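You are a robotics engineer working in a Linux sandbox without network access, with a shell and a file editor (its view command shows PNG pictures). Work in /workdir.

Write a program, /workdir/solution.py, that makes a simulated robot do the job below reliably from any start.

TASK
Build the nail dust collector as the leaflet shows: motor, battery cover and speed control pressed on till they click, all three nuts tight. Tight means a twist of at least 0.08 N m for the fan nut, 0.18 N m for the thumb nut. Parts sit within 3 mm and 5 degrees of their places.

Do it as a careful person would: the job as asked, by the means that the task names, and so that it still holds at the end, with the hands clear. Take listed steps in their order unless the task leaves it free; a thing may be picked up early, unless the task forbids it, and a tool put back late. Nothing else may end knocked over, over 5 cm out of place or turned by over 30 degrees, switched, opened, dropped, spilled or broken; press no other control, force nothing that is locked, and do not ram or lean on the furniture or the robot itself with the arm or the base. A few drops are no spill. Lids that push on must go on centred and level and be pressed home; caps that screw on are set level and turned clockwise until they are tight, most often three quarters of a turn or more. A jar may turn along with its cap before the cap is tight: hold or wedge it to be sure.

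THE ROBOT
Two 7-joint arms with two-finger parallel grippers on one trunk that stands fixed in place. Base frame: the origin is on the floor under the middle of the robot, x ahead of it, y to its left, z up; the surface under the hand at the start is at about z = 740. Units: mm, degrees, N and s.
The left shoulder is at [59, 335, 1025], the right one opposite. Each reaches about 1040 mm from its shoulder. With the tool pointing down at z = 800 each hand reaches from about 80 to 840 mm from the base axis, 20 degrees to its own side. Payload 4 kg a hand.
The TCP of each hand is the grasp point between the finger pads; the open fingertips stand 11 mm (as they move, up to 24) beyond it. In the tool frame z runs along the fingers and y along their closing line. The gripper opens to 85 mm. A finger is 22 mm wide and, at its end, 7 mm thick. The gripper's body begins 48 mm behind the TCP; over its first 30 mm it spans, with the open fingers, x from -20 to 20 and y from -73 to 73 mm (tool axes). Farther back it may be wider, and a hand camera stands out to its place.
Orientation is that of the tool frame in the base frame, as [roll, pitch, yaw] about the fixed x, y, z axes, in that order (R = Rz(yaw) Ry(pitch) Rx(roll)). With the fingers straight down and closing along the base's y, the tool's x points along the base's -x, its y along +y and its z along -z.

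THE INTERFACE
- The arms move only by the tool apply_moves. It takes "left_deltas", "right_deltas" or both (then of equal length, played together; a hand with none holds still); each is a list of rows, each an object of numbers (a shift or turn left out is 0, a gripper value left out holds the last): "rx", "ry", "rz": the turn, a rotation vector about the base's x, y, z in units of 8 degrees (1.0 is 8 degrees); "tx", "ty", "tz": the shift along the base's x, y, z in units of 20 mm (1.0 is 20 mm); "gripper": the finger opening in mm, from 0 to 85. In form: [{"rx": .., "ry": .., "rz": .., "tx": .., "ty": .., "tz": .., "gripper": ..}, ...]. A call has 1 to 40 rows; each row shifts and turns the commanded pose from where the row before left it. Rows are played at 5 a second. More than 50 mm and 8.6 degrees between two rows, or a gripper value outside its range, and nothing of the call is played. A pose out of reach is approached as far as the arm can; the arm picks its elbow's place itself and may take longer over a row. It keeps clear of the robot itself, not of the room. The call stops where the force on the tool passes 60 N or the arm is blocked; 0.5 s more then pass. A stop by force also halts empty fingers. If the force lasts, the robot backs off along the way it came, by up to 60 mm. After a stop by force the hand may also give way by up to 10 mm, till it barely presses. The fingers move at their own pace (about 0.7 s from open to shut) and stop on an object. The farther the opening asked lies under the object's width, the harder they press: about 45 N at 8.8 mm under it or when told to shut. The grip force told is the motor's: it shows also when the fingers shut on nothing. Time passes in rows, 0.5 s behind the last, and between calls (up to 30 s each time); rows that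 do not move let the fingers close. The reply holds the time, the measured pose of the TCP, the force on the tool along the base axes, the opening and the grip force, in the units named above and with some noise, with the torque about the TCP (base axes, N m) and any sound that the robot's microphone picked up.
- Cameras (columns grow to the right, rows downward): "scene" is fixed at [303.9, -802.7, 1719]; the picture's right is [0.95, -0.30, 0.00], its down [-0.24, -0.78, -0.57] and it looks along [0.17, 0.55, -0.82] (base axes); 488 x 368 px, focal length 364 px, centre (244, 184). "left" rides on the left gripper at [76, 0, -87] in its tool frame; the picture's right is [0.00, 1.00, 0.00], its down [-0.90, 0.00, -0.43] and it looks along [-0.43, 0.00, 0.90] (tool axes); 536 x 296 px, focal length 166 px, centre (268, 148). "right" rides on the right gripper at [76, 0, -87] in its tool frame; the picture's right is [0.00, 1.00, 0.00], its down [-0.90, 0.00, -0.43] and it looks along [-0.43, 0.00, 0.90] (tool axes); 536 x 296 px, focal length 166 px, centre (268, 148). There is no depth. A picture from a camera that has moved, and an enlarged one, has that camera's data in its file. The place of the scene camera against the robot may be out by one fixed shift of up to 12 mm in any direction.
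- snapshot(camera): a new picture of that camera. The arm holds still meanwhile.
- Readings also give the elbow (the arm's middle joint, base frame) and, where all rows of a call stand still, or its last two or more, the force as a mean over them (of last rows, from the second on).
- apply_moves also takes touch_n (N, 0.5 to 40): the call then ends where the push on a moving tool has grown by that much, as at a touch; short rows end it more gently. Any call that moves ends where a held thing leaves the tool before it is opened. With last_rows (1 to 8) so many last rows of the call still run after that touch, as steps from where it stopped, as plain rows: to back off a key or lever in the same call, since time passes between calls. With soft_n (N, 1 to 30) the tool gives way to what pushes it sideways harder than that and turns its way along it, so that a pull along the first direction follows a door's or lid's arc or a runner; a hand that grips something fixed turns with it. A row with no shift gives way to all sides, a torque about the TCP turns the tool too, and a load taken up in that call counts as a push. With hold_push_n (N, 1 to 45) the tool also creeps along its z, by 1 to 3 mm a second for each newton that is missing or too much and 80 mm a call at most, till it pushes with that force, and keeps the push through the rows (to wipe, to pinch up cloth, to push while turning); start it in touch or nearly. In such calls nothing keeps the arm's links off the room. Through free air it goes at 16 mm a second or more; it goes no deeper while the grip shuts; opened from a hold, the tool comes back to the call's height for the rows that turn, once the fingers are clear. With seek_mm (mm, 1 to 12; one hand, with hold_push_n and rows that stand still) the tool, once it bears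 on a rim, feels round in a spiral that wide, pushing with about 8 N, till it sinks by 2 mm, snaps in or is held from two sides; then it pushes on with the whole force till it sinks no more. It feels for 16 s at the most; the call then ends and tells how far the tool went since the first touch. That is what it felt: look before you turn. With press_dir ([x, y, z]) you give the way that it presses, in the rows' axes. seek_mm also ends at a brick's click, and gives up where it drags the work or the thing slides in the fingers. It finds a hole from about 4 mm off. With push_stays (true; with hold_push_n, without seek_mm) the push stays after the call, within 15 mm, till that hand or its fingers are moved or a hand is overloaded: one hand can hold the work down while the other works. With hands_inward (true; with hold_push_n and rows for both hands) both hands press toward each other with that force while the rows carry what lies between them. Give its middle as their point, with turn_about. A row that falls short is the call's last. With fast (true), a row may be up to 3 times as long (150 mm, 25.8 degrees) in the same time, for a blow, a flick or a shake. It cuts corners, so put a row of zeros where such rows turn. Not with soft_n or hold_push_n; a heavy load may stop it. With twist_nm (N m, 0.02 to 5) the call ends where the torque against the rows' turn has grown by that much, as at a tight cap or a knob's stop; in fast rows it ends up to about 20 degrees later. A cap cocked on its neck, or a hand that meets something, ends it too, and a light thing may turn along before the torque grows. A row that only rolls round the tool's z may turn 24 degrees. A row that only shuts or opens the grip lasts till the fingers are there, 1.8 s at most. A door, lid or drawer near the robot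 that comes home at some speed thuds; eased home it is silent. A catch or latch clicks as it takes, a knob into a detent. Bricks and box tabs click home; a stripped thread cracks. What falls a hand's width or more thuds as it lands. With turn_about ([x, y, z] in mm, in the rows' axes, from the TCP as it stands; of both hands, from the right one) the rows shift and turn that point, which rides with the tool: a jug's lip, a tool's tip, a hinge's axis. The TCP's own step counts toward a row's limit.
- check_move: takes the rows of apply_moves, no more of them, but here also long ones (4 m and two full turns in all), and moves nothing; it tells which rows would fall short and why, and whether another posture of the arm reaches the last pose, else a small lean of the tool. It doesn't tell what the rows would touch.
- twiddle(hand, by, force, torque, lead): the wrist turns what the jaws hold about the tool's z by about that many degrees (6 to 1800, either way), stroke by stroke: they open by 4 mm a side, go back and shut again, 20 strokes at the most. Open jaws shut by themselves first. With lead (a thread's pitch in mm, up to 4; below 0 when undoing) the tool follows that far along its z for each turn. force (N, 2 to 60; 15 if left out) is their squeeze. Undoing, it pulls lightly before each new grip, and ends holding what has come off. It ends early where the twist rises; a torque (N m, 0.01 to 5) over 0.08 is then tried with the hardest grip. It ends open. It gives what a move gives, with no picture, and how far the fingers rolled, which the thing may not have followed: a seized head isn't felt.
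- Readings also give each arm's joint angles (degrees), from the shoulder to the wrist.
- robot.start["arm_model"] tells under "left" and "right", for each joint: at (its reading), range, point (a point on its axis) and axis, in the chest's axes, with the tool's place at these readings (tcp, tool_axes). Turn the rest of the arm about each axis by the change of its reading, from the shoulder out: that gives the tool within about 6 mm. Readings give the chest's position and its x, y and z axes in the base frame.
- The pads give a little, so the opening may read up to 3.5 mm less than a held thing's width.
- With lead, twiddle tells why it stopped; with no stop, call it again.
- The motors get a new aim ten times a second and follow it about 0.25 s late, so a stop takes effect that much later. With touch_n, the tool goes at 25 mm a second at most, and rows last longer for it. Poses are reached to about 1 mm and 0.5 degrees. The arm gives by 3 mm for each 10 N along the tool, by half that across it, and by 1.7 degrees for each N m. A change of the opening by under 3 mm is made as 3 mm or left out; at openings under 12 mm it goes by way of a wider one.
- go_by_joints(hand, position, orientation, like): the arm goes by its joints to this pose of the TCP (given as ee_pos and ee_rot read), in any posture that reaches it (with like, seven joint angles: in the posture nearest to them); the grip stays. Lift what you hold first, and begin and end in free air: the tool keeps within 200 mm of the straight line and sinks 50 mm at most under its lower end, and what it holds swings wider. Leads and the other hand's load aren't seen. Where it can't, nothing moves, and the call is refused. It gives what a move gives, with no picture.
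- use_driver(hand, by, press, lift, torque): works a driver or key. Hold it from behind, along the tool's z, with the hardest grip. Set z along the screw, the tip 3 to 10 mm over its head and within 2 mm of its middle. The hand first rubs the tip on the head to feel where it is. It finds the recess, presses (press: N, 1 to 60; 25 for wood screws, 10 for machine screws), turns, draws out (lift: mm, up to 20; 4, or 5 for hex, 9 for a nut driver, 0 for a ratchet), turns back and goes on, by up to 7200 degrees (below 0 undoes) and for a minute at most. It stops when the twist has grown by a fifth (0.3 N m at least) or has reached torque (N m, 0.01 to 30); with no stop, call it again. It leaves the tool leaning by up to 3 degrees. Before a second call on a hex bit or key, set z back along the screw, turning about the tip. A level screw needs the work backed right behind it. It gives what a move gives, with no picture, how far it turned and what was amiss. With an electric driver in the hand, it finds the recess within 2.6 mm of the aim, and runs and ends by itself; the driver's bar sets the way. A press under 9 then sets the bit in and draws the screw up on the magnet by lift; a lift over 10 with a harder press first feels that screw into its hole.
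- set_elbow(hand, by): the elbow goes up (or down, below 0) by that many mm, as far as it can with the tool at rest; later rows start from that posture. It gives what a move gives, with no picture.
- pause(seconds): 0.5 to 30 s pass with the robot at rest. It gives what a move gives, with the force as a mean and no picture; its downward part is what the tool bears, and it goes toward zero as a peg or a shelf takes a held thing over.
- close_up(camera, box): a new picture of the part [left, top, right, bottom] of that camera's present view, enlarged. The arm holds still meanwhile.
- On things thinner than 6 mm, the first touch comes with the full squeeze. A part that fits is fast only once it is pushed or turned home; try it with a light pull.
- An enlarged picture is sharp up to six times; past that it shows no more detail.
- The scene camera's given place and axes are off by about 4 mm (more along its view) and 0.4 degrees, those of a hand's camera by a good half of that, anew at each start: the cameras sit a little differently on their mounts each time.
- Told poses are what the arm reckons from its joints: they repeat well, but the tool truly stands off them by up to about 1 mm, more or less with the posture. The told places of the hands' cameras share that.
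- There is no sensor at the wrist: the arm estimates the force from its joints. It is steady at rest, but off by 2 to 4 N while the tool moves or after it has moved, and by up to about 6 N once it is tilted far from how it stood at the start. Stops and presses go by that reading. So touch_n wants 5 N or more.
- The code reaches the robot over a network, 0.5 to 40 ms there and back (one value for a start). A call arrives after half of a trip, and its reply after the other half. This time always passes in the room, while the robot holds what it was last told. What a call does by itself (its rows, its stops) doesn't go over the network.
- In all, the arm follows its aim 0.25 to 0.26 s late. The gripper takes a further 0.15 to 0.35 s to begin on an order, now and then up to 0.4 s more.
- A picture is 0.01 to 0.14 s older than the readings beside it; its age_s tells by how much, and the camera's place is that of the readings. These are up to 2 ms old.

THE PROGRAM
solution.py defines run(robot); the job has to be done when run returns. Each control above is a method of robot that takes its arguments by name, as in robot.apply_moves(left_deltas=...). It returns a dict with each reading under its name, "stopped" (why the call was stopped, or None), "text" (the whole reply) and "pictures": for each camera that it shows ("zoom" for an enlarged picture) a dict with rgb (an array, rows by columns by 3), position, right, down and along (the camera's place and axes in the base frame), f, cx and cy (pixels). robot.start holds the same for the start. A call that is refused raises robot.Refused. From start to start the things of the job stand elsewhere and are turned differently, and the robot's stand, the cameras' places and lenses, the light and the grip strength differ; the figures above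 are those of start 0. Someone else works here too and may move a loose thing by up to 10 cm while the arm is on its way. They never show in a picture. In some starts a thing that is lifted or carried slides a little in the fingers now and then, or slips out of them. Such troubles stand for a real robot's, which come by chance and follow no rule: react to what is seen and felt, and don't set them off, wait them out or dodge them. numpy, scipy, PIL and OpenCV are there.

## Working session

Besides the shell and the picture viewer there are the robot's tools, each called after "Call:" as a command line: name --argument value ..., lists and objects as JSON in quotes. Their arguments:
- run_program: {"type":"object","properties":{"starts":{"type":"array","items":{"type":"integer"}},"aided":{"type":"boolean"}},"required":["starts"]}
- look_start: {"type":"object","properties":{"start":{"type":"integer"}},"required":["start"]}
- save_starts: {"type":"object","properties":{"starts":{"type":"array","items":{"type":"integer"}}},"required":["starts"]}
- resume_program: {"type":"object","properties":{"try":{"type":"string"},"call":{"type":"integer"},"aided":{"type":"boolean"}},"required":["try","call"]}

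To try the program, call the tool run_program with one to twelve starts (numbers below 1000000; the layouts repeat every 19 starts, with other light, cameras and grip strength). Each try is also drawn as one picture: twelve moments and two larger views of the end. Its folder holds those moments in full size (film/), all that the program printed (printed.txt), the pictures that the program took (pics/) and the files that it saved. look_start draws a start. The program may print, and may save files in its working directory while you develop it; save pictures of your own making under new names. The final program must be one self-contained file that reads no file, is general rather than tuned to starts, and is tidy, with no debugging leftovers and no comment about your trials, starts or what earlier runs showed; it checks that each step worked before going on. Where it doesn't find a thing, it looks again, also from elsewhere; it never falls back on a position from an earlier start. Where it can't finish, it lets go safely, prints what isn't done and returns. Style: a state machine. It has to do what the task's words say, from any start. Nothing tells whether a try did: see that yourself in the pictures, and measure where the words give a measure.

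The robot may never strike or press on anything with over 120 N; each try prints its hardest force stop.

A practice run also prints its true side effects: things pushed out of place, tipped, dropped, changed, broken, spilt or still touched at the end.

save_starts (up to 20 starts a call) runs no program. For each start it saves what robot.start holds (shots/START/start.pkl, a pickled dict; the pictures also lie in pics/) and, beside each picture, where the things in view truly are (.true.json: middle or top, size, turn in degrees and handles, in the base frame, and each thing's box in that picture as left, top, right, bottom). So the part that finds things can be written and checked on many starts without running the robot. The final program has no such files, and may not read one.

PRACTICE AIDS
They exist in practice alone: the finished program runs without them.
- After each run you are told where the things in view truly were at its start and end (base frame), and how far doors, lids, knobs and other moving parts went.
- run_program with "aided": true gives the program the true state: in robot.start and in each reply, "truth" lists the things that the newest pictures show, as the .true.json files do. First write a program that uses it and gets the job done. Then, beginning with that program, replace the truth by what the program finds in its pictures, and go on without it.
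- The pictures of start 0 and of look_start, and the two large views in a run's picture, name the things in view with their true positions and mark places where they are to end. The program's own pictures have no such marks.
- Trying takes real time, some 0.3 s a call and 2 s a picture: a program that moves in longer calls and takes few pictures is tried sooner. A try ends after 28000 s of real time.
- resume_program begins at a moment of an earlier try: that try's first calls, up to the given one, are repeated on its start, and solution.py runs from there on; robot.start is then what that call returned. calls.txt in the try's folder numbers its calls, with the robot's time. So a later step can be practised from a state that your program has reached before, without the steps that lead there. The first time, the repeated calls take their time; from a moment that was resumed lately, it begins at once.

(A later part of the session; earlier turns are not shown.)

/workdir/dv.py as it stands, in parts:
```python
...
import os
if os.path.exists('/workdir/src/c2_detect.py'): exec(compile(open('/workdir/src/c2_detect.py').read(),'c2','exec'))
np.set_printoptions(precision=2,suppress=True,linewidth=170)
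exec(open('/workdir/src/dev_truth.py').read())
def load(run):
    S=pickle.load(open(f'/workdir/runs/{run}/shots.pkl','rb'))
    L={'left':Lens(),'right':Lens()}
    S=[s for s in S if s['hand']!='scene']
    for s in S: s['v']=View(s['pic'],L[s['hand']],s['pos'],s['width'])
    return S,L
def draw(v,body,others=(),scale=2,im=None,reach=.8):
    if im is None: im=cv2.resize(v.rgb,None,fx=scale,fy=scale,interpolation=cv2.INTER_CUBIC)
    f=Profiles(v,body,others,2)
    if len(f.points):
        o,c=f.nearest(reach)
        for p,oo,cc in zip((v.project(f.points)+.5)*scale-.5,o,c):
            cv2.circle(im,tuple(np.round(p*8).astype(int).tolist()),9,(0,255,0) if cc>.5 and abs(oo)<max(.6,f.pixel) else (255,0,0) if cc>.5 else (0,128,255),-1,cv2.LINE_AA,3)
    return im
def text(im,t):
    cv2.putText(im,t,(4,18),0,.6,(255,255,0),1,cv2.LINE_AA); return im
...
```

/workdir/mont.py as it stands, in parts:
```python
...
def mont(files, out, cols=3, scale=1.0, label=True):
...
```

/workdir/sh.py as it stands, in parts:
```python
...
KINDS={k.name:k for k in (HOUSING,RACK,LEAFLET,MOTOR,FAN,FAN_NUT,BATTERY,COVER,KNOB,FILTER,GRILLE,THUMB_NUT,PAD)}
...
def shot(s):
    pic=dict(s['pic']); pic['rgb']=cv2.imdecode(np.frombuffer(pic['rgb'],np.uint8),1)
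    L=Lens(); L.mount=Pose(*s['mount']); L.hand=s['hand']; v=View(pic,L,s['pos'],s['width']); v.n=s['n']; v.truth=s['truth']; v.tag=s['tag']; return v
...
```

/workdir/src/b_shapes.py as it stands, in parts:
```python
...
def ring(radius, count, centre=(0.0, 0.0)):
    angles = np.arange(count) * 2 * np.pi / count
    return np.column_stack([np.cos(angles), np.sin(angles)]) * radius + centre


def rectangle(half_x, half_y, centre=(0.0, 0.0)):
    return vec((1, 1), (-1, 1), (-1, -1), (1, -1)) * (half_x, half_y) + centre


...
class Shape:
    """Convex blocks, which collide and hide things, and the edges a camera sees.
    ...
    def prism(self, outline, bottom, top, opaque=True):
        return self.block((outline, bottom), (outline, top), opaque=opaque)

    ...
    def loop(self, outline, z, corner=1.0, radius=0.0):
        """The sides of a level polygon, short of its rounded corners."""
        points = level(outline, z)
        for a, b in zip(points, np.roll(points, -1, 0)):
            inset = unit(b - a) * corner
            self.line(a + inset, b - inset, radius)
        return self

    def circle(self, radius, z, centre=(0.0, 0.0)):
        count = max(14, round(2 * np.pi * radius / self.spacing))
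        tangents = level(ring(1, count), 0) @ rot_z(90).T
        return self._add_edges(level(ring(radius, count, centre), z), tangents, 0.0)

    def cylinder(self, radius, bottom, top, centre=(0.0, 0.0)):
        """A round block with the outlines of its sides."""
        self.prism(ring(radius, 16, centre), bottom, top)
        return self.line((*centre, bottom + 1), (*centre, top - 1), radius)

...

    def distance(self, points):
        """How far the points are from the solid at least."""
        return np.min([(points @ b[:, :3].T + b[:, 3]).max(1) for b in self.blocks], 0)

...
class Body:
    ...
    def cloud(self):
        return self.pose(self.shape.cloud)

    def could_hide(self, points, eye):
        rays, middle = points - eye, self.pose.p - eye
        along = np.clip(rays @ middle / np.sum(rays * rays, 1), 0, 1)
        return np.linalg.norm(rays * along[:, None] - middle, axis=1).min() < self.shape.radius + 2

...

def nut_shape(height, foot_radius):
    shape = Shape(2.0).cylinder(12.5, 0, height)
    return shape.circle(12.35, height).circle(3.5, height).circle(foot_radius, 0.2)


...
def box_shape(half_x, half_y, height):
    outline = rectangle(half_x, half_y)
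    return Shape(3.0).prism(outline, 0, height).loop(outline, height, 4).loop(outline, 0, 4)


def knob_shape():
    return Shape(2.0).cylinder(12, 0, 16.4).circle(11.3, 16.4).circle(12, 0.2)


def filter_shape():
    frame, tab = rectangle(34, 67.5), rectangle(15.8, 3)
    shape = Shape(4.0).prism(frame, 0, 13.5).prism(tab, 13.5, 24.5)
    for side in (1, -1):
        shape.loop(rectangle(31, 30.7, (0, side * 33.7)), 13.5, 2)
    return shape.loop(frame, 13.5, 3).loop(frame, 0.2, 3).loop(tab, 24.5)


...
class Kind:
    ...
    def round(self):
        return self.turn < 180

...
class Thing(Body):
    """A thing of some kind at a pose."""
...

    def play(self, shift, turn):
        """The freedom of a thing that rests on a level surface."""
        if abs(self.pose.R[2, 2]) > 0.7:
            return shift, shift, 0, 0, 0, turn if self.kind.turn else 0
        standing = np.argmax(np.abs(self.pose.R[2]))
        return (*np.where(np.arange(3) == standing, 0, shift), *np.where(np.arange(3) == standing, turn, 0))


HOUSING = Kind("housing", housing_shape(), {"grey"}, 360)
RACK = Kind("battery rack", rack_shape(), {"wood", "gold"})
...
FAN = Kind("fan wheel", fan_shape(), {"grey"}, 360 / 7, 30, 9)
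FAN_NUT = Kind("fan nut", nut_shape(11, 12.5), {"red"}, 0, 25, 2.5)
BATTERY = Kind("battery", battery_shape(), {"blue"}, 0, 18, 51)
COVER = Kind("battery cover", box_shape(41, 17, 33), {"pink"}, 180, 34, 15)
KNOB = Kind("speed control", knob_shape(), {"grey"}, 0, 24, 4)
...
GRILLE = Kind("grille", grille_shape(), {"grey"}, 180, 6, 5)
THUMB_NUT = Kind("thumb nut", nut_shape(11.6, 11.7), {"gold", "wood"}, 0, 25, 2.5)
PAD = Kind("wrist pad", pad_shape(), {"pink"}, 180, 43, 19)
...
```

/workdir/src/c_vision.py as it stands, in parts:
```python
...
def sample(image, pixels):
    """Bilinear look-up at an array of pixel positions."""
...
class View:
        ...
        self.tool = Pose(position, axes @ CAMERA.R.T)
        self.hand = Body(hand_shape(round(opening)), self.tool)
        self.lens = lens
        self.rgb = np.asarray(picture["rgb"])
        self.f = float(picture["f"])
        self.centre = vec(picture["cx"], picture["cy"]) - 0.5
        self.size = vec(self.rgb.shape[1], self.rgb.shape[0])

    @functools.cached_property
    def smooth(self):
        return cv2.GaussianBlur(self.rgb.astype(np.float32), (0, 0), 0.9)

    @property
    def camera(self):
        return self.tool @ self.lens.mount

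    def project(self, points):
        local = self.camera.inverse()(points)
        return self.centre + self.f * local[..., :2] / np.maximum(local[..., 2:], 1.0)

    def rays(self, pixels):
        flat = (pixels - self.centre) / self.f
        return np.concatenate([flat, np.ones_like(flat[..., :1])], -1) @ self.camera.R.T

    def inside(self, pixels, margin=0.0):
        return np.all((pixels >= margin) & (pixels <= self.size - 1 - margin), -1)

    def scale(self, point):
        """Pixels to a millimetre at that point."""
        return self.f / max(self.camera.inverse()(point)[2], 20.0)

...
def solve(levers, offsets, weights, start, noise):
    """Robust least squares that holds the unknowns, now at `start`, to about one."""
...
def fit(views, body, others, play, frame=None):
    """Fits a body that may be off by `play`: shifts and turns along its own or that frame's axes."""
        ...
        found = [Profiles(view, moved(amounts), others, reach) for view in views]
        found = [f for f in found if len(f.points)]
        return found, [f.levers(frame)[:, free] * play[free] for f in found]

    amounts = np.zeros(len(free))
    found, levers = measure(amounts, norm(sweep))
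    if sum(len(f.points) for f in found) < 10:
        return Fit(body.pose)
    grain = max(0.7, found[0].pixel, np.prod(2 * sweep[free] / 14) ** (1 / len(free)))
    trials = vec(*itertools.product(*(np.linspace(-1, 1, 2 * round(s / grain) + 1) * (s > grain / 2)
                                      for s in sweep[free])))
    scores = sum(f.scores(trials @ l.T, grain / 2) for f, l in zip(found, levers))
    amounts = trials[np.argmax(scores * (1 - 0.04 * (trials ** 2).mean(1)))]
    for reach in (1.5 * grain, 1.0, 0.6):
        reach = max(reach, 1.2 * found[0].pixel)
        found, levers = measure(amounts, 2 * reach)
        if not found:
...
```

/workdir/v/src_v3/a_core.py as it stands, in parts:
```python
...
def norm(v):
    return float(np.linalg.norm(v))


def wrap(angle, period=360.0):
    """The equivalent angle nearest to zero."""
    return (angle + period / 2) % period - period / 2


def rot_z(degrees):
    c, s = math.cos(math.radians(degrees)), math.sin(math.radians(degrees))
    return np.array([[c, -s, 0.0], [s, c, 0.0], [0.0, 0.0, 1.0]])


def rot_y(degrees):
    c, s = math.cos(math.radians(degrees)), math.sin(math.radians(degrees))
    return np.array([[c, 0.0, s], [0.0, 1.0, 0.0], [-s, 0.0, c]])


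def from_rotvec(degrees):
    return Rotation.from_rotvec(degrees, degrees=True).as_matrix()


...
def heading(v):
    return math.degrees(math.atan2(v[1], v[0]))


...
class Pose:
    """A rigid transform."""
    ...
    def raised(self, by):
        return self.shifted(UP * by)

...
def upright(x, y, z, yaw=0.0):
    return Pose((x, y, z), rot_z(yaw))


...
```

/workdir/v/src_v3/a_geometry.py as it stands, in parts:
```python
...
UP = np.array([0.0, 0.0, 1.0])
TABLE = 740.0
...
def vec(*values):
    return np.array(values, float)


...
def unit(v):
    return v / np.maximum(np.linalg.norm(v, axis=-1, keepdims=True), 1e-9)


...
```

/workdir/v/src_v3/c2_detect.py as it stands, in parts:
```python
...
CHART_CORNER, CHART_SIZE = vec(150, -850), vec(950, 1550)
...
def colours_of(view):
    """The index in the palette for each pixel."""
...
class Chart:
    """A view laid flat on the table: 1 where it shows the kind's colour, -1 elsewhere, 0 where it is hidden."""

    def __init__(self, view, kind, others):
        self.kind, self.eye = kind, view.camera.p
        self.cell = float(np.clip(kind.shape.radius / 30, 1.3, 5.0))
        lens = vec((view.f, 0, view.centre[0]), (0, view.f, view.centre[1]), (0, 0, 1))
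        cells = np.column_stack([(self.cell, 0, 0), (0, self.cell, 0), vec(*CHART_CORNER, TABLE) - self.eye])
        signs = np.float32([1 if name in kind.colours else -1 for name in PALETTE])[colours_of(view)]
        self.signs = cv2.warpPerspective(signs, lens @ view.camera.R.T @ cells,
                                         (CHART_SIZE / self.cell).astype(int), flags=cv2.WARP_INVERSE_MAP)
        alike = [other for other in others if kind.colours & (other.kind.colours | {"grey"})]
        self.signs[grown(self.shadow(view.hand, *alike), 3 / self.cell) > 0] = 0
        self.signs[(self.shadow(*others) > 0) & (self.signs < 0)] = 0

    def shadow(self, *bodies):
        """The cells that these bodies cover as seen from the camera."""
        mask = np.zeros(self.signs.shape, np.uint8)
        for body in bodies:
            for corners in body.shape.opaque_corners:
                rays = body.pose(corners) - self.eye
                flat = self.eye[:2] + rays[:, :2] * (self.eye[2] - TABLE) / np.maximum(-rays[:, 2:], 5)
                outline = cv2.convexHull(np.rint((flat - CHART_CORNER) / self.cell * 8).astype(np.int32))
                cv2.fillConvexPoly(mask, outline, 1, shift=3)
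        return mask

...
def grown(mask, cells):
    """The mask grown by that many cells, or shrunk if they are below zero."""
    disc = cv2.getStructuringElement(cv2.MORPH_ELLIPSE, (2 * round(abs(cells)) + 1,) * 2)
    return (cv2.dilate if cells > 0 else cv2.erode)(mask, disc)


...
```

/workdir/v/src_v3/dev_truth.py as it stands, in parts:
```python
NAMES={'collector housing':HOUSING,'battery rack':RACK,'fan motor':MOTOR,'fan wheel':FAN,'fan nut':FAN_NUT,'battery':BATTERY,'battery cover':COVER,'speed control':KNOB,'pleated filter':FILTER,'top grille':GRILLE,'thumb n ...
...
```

View /workdir/v/a.png

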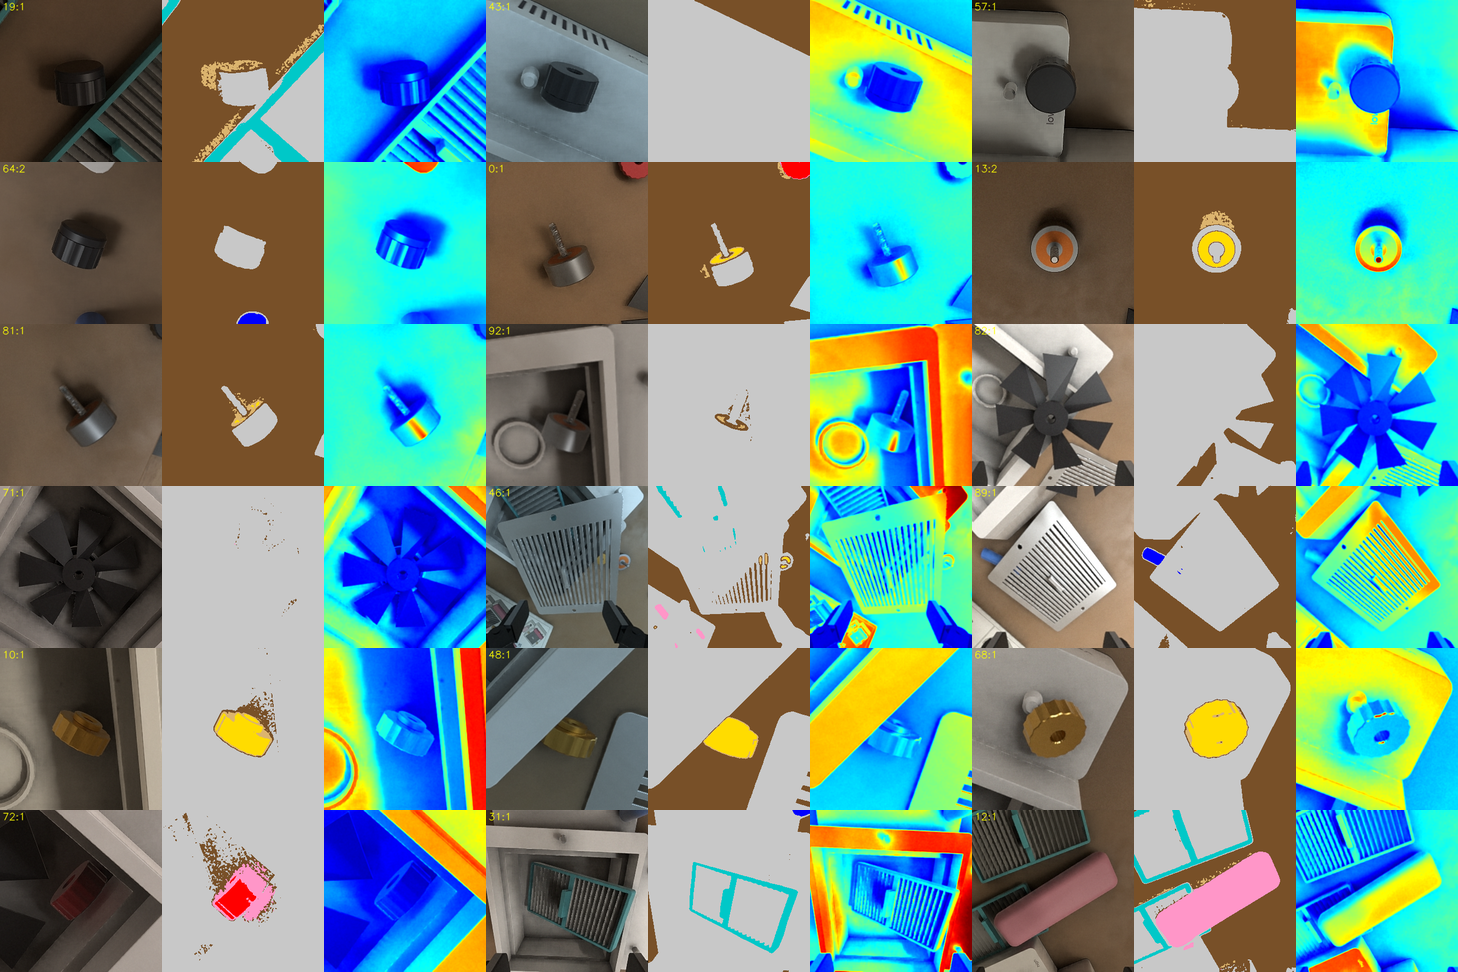

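```bash
cd /workdir && cp -r src v/src_v3b && python3 - <<'E'
p='src/b_shapes.py'; s=open(p).read()
s=s.replace('''def nut_shape(height, foot_radius):
    shape = Shape(2.0).cylinder(12.5, 0, height)
    return shape.circle(12.35, height).circle(3.5, height).circle(foot_radius, 0.2)
''','''def nut_shape(height, collar):
    shape = Shape(2.0).cylinder(12.5, collar, height)
    if collar:
        shape.prism(ring(6.8, 16), 0, collar).circle(6.8, 0)
    return shape.circle(12.35, height).circle(3.5, height).circle(12.5, collar + 0.2).circle(3.5, 0)
''')
s=s.replace("nut_shape(11, 12.5)","nut_shape(11, 0)").replace("nut_shape(11.6, 11.7)","nut_shape(11.6, 3)")
s=s.replace('''def knob_shape():
    return Shape(2.0).cylinder(12, 0, 16.4).circle(11.3, 16.4).circle(12, 0.2)
''','''def cover_shape():
    return box_shape(41, 17, 33).loop(rectangle(38, 14), 0, 2)


def knob_shape():
    return Shape(2.0).cylinder(12, 0, 16.4).circle(11.3, 16.4).circle(12, 0.2).circle(3.5, 0)
''').replace('box_shape(41, 17, 33), {"pink"}','cover_shape(), {"pink"}')
s=s.replace('''    return shape.loop(frame, 13.5, 3).loop(frame, 0.2, 3).loop(tab, 24.5)''','''    return shape.loop(frame, 13.5, 3).loop(frame, 0.2, 3).loop(rectangle(31, 64.5), 0, 2).loop(tab, 24.5)''')
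s=s.replace('''    def distance(self, points):''','''    @functools.cached_property
    def middle(self):
        return (self.cloud.min(0) + self.cloud.max(0)) / 2 * UP

    def distance(self, points):''')
s=s.replace('''    def could_hide(self, points, eye):''','''    @property
    def middle(self):
        return self.pose(self.shape.middle)

    def could_hide(self, points, eye):''')
open(p,'w').write(s)
p='src/c_vision.py'; s=open(p).read()
s=s.replace('''    grain = max(0.7, found[0].pixel, np.prod(2 * sweep[free] / 14) ** (1 / len(free)))''','''    grain = max(0.7, found[0].pixel, (np.prod(2 * sweep[free]) / min(14 ** len(free), 8000)) ** (1 / len(free)))''')
open(p,'w').write(s)
p='src/c2_detect.py'; s=open(p).read()
s=s.replace('''    def __init__(self, view, kind, others):
        self.kind, self.eye = kind, view.camera.p
        self.cell = float(np.clip(kind.shape.radius / 30, 1.3, 5.0))
''','''    def __init__(self, view, kind, others, coarsest=5.0):
        self.kind, self.eye = kind, view.camera.p
        self.cell = float(np.clip(kind.shape.radius / 30, 1.3, coarsest))
''')
s=s.replace('''    def shadow(self, *bodies):''','''    def flat(self, points):
        """Where on the table these points are seen."""
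        rays = points - self.eye
        return self.eye[:2] + rays[..., :2] * (self.eye[2] - TABLE) / np.maximum(-rays[..., 2:], 5)

    def shadow(self, *bodies):''')
s=s.replace('''                rays = body.pose(corners) - self.eye
                flat = self.eye[:2] + rays[:, :2] * (self.eye[2] - TABLE) / np.maximum(-rays[:, 2:], 5)
''','''                flat = self.flat(body.pose(corners))
''')
open(p,'w').write(s)
E
cat > src/c3_examine.py <<'E'


# ----------------------------------------------------------------------------
# Telling how a part lies that may have fallen anyhow
# ----------------------------------------------------------------------------

WAYS = ring(1, 24)


class Silhouette:
    """How far the patch of colour next to a point reaches each way on a chart, and whether it is seen to end there."""

    def __init__(self, chart, point):
        self.chart, solid = chart, (chart.signs > 0).astype(np.uint8)
        _, labels, boxes, _ = cv2.connectedComponentsWithStats(solid)
        solid[boxes[labels, 4] * chart.cell ** 2 < 25] = 0
        _, labels = cv2.connectedComponents(grown(solid, 4 / chart.cell))
        cells = np.argwhere(solid)
        spots, labels = CHART_CORNER + cells[:, ::-1] * chart.cell, labels[tuple(cells.T)]
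        nearness = np.exp(-np.sum((spots - chart.flat(point)) ** 2, 1) / (chart.kind.shape.radius + 15) ** 2)
        self.found = nearness.sum() * chart.cell ** 2 > 20
        if self.found:
            spots = spots[labels == np.argmax(np.bincount(labels, nearness))]
            self.tips = spots[np.argmax(spots @ WAYS.T, 0)] + WAYS * chart.cell / 2
            beyond = (self.tips + WAYS * 4 - CHART_CORNER) / chart.cell
            self.ends = sample(chart.signs, beyond) != 0

    def shortfall(self, corners):
        """By how much the outline of each set of corners falls short of the patch each way."""
        return np.sum(self.tips * WAYS, 1) - (self.chart.flat(corners) @ WAYS.T).max(-2)

    def levers(self, point):
        """How the outline of something at that point reaches farther with its shifts."""
        eye = self.chart.eye
        slope = np.sum((self.tips - eye[:2]) * WAYS, 1) / (eye[2] - TABLE)
        return np.column_stack([WAYS, slope]) * (eye[2] - TABLE) / (eye[2] - point[2])


def placed_by(silhouettes, shape, turns, point):
    """For each of the shape's turns, the place of its middle that suits the silhouettes best, and the misfit."""
    corners = shape.cloud[ConvexHull(shape.cloud, qhull_options="A0.999").vertices] - shape.middle
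    corners, middles = corners @ turns.transpose(0, 2, 1), np.tile(point, (len(turns), 1))
    levers = np.vstack([s.levers(point) for s in silhouettes])
    ends, slack = np.concatenate([s.ends for s in silhouettes]), 1 + shape.radius / 40
    for _ in range(6):
        short = np.hstack([s.shortfall(corners + middles[:, None]) for s in silhouettes])
        trust = np.where(ends | (short > 0), 1.0, 0.15)
        weighted = (trust / np.hypot(short, slack))[..., None] * levers
        middles += np.linalg.solve(levers.T @ weighted + 0.01 * np.eye(3),
                                   weighted.transpose(0, 2, 1) @ short[..., None])[..., 0]
        middles[:, 2] = np.clip(middles[:, 2], TABLE - corners[..., 2].min(1) - 2, TABLE + 130)
    return middles, np.mean(trust * np.log1p((short / slack) ** 2), 1)


def all_turns(kind):
    """Attitudes about 15 degrees apart, short of those that look alike."""
    return np.array([rot_z(azimuth) @ rot_y(tilt) @ rot_z(spin) for tilt in range(0, 181, 15)
                     for azimuth in np.linspace(0, 360, max(1, round(24 * math.sin(math.radians(tilt)))), False)
                     for spin in np.arange(0, kind.turn or 1, 13)])


def turn_between(kind, R, other):
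    """The angle between two attitudes of a thing of that kind."""
    spin = wrap(heading((other.T @ R)[:, 0]), kind.turn or 1e-6)
    return math.hypot(Pose(R=other.T @ R).tilt, spin)


def outlined_poses(views, kind, others, point):
    """The poses near that point in which a thing of this kind would show the silhouettes that are seen."""
    silhouettes = [s for s in (Silhouette(Chart(view, kind, others, 1.5), point) for view in views) if s.found]
    if len(silhouettes) < 2:
        return []
    turns, chosen, poses = all_turns(kind), [], []
    middles, misfits = placed_by(silhouettes, kind.shape, turns, point)
    for index in np.argsort(misfits):
        R, middle = turns[index], middles[index]
        if len(chosen) < 10 and all(turn_between(kind, R, other) > 24 for other in chosen):
            chosen.append(R)
            for step in (6, 4, 2, 1):
                near = R @ from_rotvec(vec(*itertools.product((-step, 0, step), repeat=3)))
                places, misfit = placed_by(silhouettes, kind.shape, near, middle)
                R, middle = near[np.argmin(misfit)], places[np.argmin(misfit)]
            poses.append((misfit.min(), Pose(middle - R @ kind.shape.middle, R)))
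    return [pose for misfit, pose in poses if misfit < 2 * min(m for m, _ in poses) + 0.15]


def settled(thing):
    """The thing laid square on its nearest side, and on the table if it is near that."""
    R, shape = thing.pose.R, thing.shape
    up = np.sign(R[2]) * (np.abs(R[2]) == np.abs(R[2]).max())
    if not thing.kind.turn and abs(R[2, 2]) < 0.7:
        up = unit(R[2] * (1, 1, 0))
    R = Rotation.align_vectors([UP], [R @ up])[0].as_matrix() @ R
    laid = Thing(thing.kind, Pose(thing.middle - R @ shape.middle, R))
    if laid.bottom < TABLE + 4:
        laid.pose = laid.pose.raised(TABLE - laid.bottom)
    return laid


def examine(views, guess, others):
    """The thing that these views show about where the guess is, in whatever way it lies, or None."""
    kind, best, best_merit = guess.kind, None, 0.0
    turn = math.degrees(3 / kind.shape.radius)
    for pose in [guess.pose] + outlined_poses(views, kind, others, guess.middle):
        thing = Thing(kind, pose)
        free = fit(views, thing, others, (2.5, 2.5, 2.5, turn, turn, turn * bool(kind.turn)), Pose(thing.middle, pose.R))
        thing.pose = free.pose
        laid = settled(thing)
        square = fit(views, laid, others, laid.play(2, turn / 2), laid.frame)
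        laid.pose = square.pose
        for candidate, found, bonus in ((thing, free, 0), (laid, square, 0.03)):
            gap = min(candidate.gap(others), candidate.bottom - TABLE)
            merit = (found.support + bonus - 0.4 - 0.03 * max(abs(gap) - 2, 0)) * found.seen
            if DEBUG: print('     t%3.0f sup %.2f seen %.2f gap %.1f merit %.3f' % (candidate.pose.tilt, found.support, found.seen, gap, merit), candidate.middle)
            if merit > best_merit:
                best, best_merit = candidate, merit
    examine.merit = best_merit
    return best
DEBUG = False
E
python3 - <<'E'
p='/workdir/src/b_shapes.py'; s=open(p).read()
i=s.index('    def play(self, shift, turn):'); j=s.index('HOUSING = Kind')
s=s[:i]+'''    @property
    def frame(self):
        """Level axes in its middle."""
        return Pose(self.middle)

    def play(self, shift, turn):
        """Its freedom in those axes while it rests on a level surface."""
        return shift, shift, 0, 0, 0, turn if self.kind.turn or abs(self.pose.R[2, 2]) < 0.95 else 0


'''+s[j:]
open(p,'w').write(s)
p='/workdir/dv.py'; s=open(p).read()
s=s.replace("np.set_printoptions","exec(compile(open('/workdir/src/c3_examine.py').read(),'c3','exec'))\nnp.set_printoptions",1)
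open(p,'w').write(s)
E
cat > t_ex.py <<'E'
from sh import *
import dv
D=pickle.load(open('v/drops.pkl','rb')); ims=[]; rng=np.random.default_rng(0)
args=[a for a in sys.argv[1:] if a[0]!='-']
ids=[int(a) for a in args if a.isdigit()]+[i for a in args for i,d in enumerate(D) if not a.isdigit() and (a=='all' or d['target']['name'].endswith(a))]
if '-v' in sys.argv: dv.DEBUG=True
def views_of(d):
    V=[shot(s) for s in d['shots']]; colours_of(V[0])
    for v in V: v.lens.table_hue=V[0].lens.table_hue
    return V
out=[]
for i in ids:
    d=D[i]; V=views_of(d); T=d['target']; kind=NAMES[T['name']]; c=vec(*T['centre'])
    others=[Thing(KINDS[k],Pose(p,R)) for k,p,R in d['known']]
    guess=Thing(kind,upright(*(c[:2]+rng.normal(size=2)*5),TABLE,rng.uniform(0,360)))
    t=time.time(); f=examine(V[1:],guess,others)
    if f is None: s='NONE'
    else:
        e=f.middle-c; bad=norm(e)>3.5 or abs(f.pose.tilt-T['tilt'])>7
        s='%s e%.0f t%.0f m%.2f'%('BAD' if bad else 'ok',norm(e),f.pose.tilt,examine.merit)
    out.append('%d %s t%d z%d: %s (%.0fs)'%(i,kind.name[-6:],T['tilt'],max(0,T['foot_top_z'][0]-740),s,time.time()-t))
    if '-v' in sys.argv: print(out[-1],c)
    for v in V[1:]: ims.append(text(np.ascontiguousarray((draw(v,f,others,1) if f else v.rgb)[:,120:416]),'%d'%i))
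print(' | '.join(out))
if '-p' in sys.argv: mont(ims,'v/a.png',6,.8)
E
python3 t_ex.py "thumb nut" "fan nut" "control" cover
```

```text
10 mb nut t90 z1: ok e1 t90 m0.87 (6s) | 11 mb nut t0 z6: ok e1 t0 m0.80 (6s) | 23 mb nut t0 z92: ok e0 t0 m0.88 (6s) | 34 mb nut t56 z0: ok e1 t57 m0.77 (5s) | 47 mb nut t180 z34: ok e2 t180 m0.88 (6s) | 48 mb nut t90 z0: NONE (1s) | 68 mb nut t32 z47: ok e0 t32 m0.79 (5s) | 69 mb nut t0 z0: ok e0 t0 m0.55 (5s) | 90 mb nut t0 z0: ok e1 t0 m0.66 (6s) | 91 mb nut t180 z0: ok e1 t180 m0.71 (6s) | 2 an nut t0 z0: ok e1 t0 m0.97 (4s) | 15 an nut t0 z0: ok e1 t0 m0.85 (6s) | 26 an nut t90 z3: ok e1 t90 m0.87 (6s) | 38 an nut t0 z6: ok e1 t0 m0.89 (5s) | 52 an nut t0 z83: BAD e1 t180 m0.94 (6s) | 61 an nut t152 z4: ok e1 t153 m0.89 (6s) | 72 an nut t90 z1: ok e2 t90 m0.80 (5s) | 78 an nut t0 z52: ok e1 t0 m0.86 (5s) | 83 an nut t0 z6: BAD e7 t0 m0.12 (1s) | 19 ontrol t88 z0: ok e1 t87 m0.78 (5s) | 30 ontrol t180 z0: BAD e1 t0 m0.54 (3s) | 43 ontrol t88 z47: NONE (0s) | 57 ontrol t0 z42: ok e1 t0 m0.86 (4s) | 64 ontrol t88 z0: ok e1 t88 m0.93 (3s) | 86 ontrol t0 z0: ok e1 t0 m0.74 (5s) | 6  cover t0 z0: ok e1 t0 m0.71 (4s) | 42  cover t90 z0: ok e2 t90 m0.01 (3s) | 56  cover t0 z0: ok e1 t0 m0.81 (4s) | 63  cover t180 z0: ok e1 t180 m1.28 (3s) | 76  cover t167 z0: ok e1 t166 m0.86 (7s)
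```

```bash
cd /workdir && (python3 t_ex.py battery motor > v/o1.txt & python3 t_ex.py wheel filter grille pad > v/o2.txt; wait); cat v/o1.txt v/o2.txt; python3 t_ex.py -v -p 48 83 30 42 | cut -c1-110
```

```text
3 attery t90 z18: ok e1 t90 m1.01 (5s) | 4 attery t90 z0: ok e1 t90 m0.99 (4s) | 5 attery t90 z0: ok e1 t90 m0.88 (4s) | 16 attery t90 z0: ok e1 t90 m1.01 (3s) | 17 attery t90 z20: ok e1 t90 m1.13 (3s) | 18 attery t90 z0: ok e0 t90 m1.02 (4s) | 27 attery t90 z18: ok e0 t90 m1.15 (4s) | 28 attery t90 z0: ok e0 t90 m1.03 (2s) | 29 attery t0 z42: ok e1 t0 m1.28 (2s) | 39 attery t90 z0: ok e1 t90 m1.01 (3s) | 40 attery t90 z0: ok e2 t90 m1.07 (3s) | 41 attery t90 z0: NONE (6s) | 53 attery t0 z83: ok e1 t0 m1.32 (2s) | 54 attery t90 z0: ok e1 t90 m0.92 (5s) | 55 attery t90 z0: ok e1 t90 m0.42 (2s) | 62 attery t90 z20: ok e1 t90 m1.07 (4s) | 73 attery t90 z0: ok e0 t90 m0.69 (3s) | 74 attery t90 z0: ok e1 t90 m1.04 (2s) | 75 attery t90 z0: ok e1 t90 m0.65 (3s) | 79 attery t90 z38: ok e1 t90 m0.69 (4s) | 80 attery t90 z39: ok e1 t90 m0.34 (4s) | 84 attery t90 z0: ok e1 t90 m1.00 (3s) | 85 attery t90 z0: ok e0 t90 m0.86 (3s) | 0  motor t90 z0: ok e1 t90 m0.69 (8s) | 13  motor t0 z0: ok e1 t0 m1.03 (6s) | 24  motor t0 z0: ok e1 t0 m0.95 (6s) | 36  motor t0 z0: ok e1 t0 m0.99 (6s) | 50  motor t0 z0: ok e1 t0 m1.07 (5s) | 81  motor t90 z0: ok e1 t90 m0.42 (4s) | 92  motor t90 z0: NONE (1s)
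1  wheel t0 z0: ok e1 t0 m1.52 (10s) | 14  wheel t0 z0: ok e1 t0 m1.48 (5s) | 25  wheel t167 z0: ok e1 t168 m0.96 (15s) | 37  wheel t0 z0: ok e1 t0 m1.45 (5s) | 51  wheel t0 z13: NONE (1s) | 60  wheel t0 z0: ok e1 t0 m1.39 (5s) | 71  wheel t180 z6: NONE (1s) | 77  wheel t2 z0: ok e1 t2 m1.30 (14s) | 82  wheel t12 z70: NONE (11s) | 93  wheel t0 z0: ok e1 t0 m1.53 (4s) | 7 filter t15 z0: ok e1 t15 m0.89 (11s) | 8 filter t0 z0: NONE (9s) | 20 filter t0 z0: ok e0 t0 m0.96 (3s) | 21 filter t7 z0: ok e1 t7 m0.95 (4s) | 31 filter t37 z5: ok e0 t37 m0.75 (6s) | 32 filter t0 z0: ok e1 t0 m0.92 (4s) | 44 filter t0 z0: ok e2 t0 m0.50 (3s) | 45 filter t37 z5: ok e1 t37 m0.63 (6s) | 58 filter t0 z83: ok e1 t0 m0.91 (3s) | 59 filter t90 z0: BAD e12 t90 m0.62 (3s) | 65 filter t167 z0: ok e1 t167 m0.77 (6s) | 66 filter t41 z5: ok e0 t41 m0.72 (5s) | 87 filter t0 z0: ok e1 t0 m0.92 (2s) | 88 filter t170 z0: BAD e11 t10 m0.84 (6s) | 9 grille t0 z0: ok e1 t0 m1.66 (3s) | 22 grille t0 z0: ok e0 t0 m1.74 (2s) | 33 grille t0 z0: ok e1 t0 m1.55 (2s) | 46 grille t11 z70: NONE (6s) | 67 grille t11 z76: BAD e19 t180 m0.17 (7s) | 89 grille t7 z0: BAD e4 t0 m0.41 (7s) | 12 st pad t8 z0: ok e2 t9 m0.74 (5s) | 35 st pad t0 z0: ok e1 t0 m0.62 (2s) | 49 st pad t10 z0: ok e2 t8 m0.69 (4s) | 70 st pad t0 z0: ok e1 t0 m0.63 (2s)
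     t  0 sup 0.00 seen 0.00 gap -7.6 merit -0.000 [702.63 123.34 745.8 ]
     t  0 sup 0.00 seen 0.00 gap -7.6 merit -0.000 [702.63 123.34 745.8 ]
     t 56 sup 0.00 seen 0.00 gap -7.9 merit -0.000 [704.69 125.   752.23]
     t 90 sup 0.00 seen 0.00 gap -7.5 merit -0.000 [704.69 125.   752.27]
     t125 sup 0.00 seen 0.00 gap -7.9 merit -0.000 [704.88 125.22 753.99]
     t 90 sup 0.00 seen 0.00 gap -7.9 merit -0.000 [704.88 125.22 752.38]
     t118 sup 0.00 seen 0.00 gap -7.9 merit -0.000 [702.4  123.91 753.71]
     t 90 sup 0.00 seen 0.00 gap -7.8 merit -0.000 [702.4  123.91 752.38]
     t 56 sup 0.00 seen 0.00 gap -7.9 merit -0.000 [702.81 124.18 752.47]
     t 90 sup 0.00 seen 0.00 gap -8.0 merit -0.000 [702.81 124.18 752.39]
     t177 sup 0.00 seen 0.00 gap -8.1 merit -0.000 [703.74 124.6  753.6 ]
     t180 sup 0.00 seen 0.00 gap -8.0 merit -0.000 [703.74 124.6  753.6 ]
     t  3 sup 0.00 seen 0.00 gap -8.1 merit -0.000 [703.68 124.45 750.6 ]
     t  0 sup 0.00 seen 0.00 gap -8.0 merit -0.000 [703.68 124.45 750.6 ]
     t137 sup 0.00 seen 0.00 gap -7.9 merit -0.000 [702.82 124.19 754.04]
     t180 sup 0.00 seen 0.00 gap -7.8 merit -0.000 [702.82 124.19 754.04]
     t 43 sup 0.00 seen 0.00 gap -7.9 merit -0.000 [704.73 124.97 751.86]
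     t  0 sup 0.00 seen 0.00 gap -7.7 merit -0.000 [704.73 124.97 751.86]
     t131 sup 0.00 seen 0.00 gap -7.8 merit -0.000 [704.95 125.46 754.38]
     t 90 sup 0.00 seen 0.00 gap -7.8 merit -0.000 [704.95 125.46 752.42]
     t 43 sup 0.00 seen 0.00 gap -7.8 merit -0.000 [703.   124.18 751.91]
     t  0 sup 0.00 seen 0.00 gap -7.7 merit -0.000 [703.   124.18 751.91]
48 mb nut t90 z0: NONE (1s) [702. 124. 752.]
     t  3 sup 0.65 seen 0.59 gap -3.0 merit 0.130 [535.51 135.92 748.3 ]
     t  0 sup 0.57 seen 0.55 gap -0.5 merit 0.113 [535.14 136.07 745.5 ]
83 an nut t0 z6: BAD e5 t3 m0.13 (1s) [538. 135. 752.]
     t  7 sup 0.21 seen 2.11 gap -2.9 merit -0.447 [287.22  27.2  746.8 ]
     t  0 sup 0.19 seen 2.09 gap 0.0 merit -0.379 [288.22  25.74 748.2 ]
     t157 sup 0.22 seen 0.93 gap 25.0 merit -0.809 [261.55  27.31 839.15]
     t180 sup 0.28 seen 1.12 gap 25.0 merit -0.875 [259.98  26.95 839.15]
     t 15 sup 0.22 seen 0.99 gap 25.0 merit -0.863 [260.87  27.89 836.25]
     t  0 sup 0.25 seen 1.06 gap 25.0 merit -0.863 [260.82  26.15 836.25]
     t106 sup 0.31 seen 1.24 gap 25.0 merit -0.967 [259.65  27.92 835.63]
     t 90 sup 0.27 seen 1.21 gap 25.0 merit -0.960 [260.77  28.73 835.63]
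     t 71 sup 0.29 seen 1.05 gap 25.0 merit -0.840 [260.19  27.81 836.  ]
     t 90 sup 0.31 seen 1.24 gap 25.0 merit -0.927 [258.92  28.06 836.  ]
     t105 sup 0.25 seen 1.16 gap 25.0 merit -0.977 [260.37  28.44 838.12]
     t 90 sup 0.27 seen 1.05 gap 25.0 merit -0.829 [259.42  28.64 838.12]
     t 84 sup 0.24 seen 1.13 gap 25.0 merit -0.955 [264.53  24.58 840.47]
     t 90 sup 0.27 seen 1.32 gap 25.0 merit -1.042 [266.26  25.21 840.47]
     t 75 sup 0.29 seen 1.09 gap 25.0 merit -0.872 [260.06  28.11 837.21]
     t 90 sup 0.32 seen 1.22 gap 25.0 merit -0.904 [258.88  28.14 837.21]
     t 91 sup 0.20 seen 1.00 gap 25.0 merit -0.886 [261.97  23.81 840.62]
     t 90 sup 0.20 seen 1.05 gap 25.0 merit -0.899 [261.8   23.56 840.62]
     t126 sup 0.30 seen 1.16 gap 25.0 merit -0.911 [261.94  28.91 839.15]
     t 90 sup 0.24 seen 1.26 gap 25.0 merit -1.036 [262.19  28.74 839.15]
     t 91 sup 0.25 seen 1.18 gap 25.0 merit -0.984 [263.49  24.   841.52]
     t 90 sup 0.27 seen 1.18 gap 25.0 merit -0.927 [263.71  23.88 841.52]
30 ontrol t180 z0: NONE (3s) [281.  25. 748.]
     t  2 sup 0.20 seen 1.29 gap -9.1 merit -0.539 [ 552.1  -153.28  758.23]
     t  0 sup 0.25 seen 1.30 gap -9.0 merit -0.427 [ 554.03 -154.25  756.5 ]
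     t 91 sup 0.77 seen 1.79 gap -15.2 merit -0.037 [ 555.68 -149.58  757.18]
     t 90 sup 0.76 seen 1.79 gap -15.4 merit -0.018 [ 555.69 -149.43  757.  ]
     t 90 sup 0.81 seen 1.76 gap -15.4 merit 0.009 [ 555.69 -149.45  756.92]
     t 90 sup 0.75 seen 1.88 gap -15.4 merit -0.032 [ 555.69 -149.41  757.  ]
     t178 sup 0.37 seen 2.33 gap -16.2 merit -1.055 [ 555.67 -149.62  755.68]
     t180 sup 0.39 seen 2.33 gap -15.4 merit -0.882 [ 555.73 -149.65  756.5 ]
     t  2 sup 0.64 seen 1.36 gap -16.3 merit -0.258 [ 555.62 -149.63  755.68]
     t  0 sup 0.73 seen 1.38 gap -15.4 merit -0.063 [ 555.68 -149.58  756.5 ]
     t  1 sup 0.57 seen 1.38 gap -16.2 merit -0.357 [ 555.63 -149.59  755.68]
     t  0 sup 0.73 seen 1.38 gap -15.4 merit -0.058 [ 555.68 -149.57  756.5 ]
42  cover t90 z0: ok e2 t90 m0.01 (3s) [ 554. -150.  757.]
48 mb nut t90 z0: NONE (1s) | 83 an nut t0 z6: BAD e5 t3 m0.13 (1s) | 30 ontrol t180 z0: NONE (3s) | 42  cover
```

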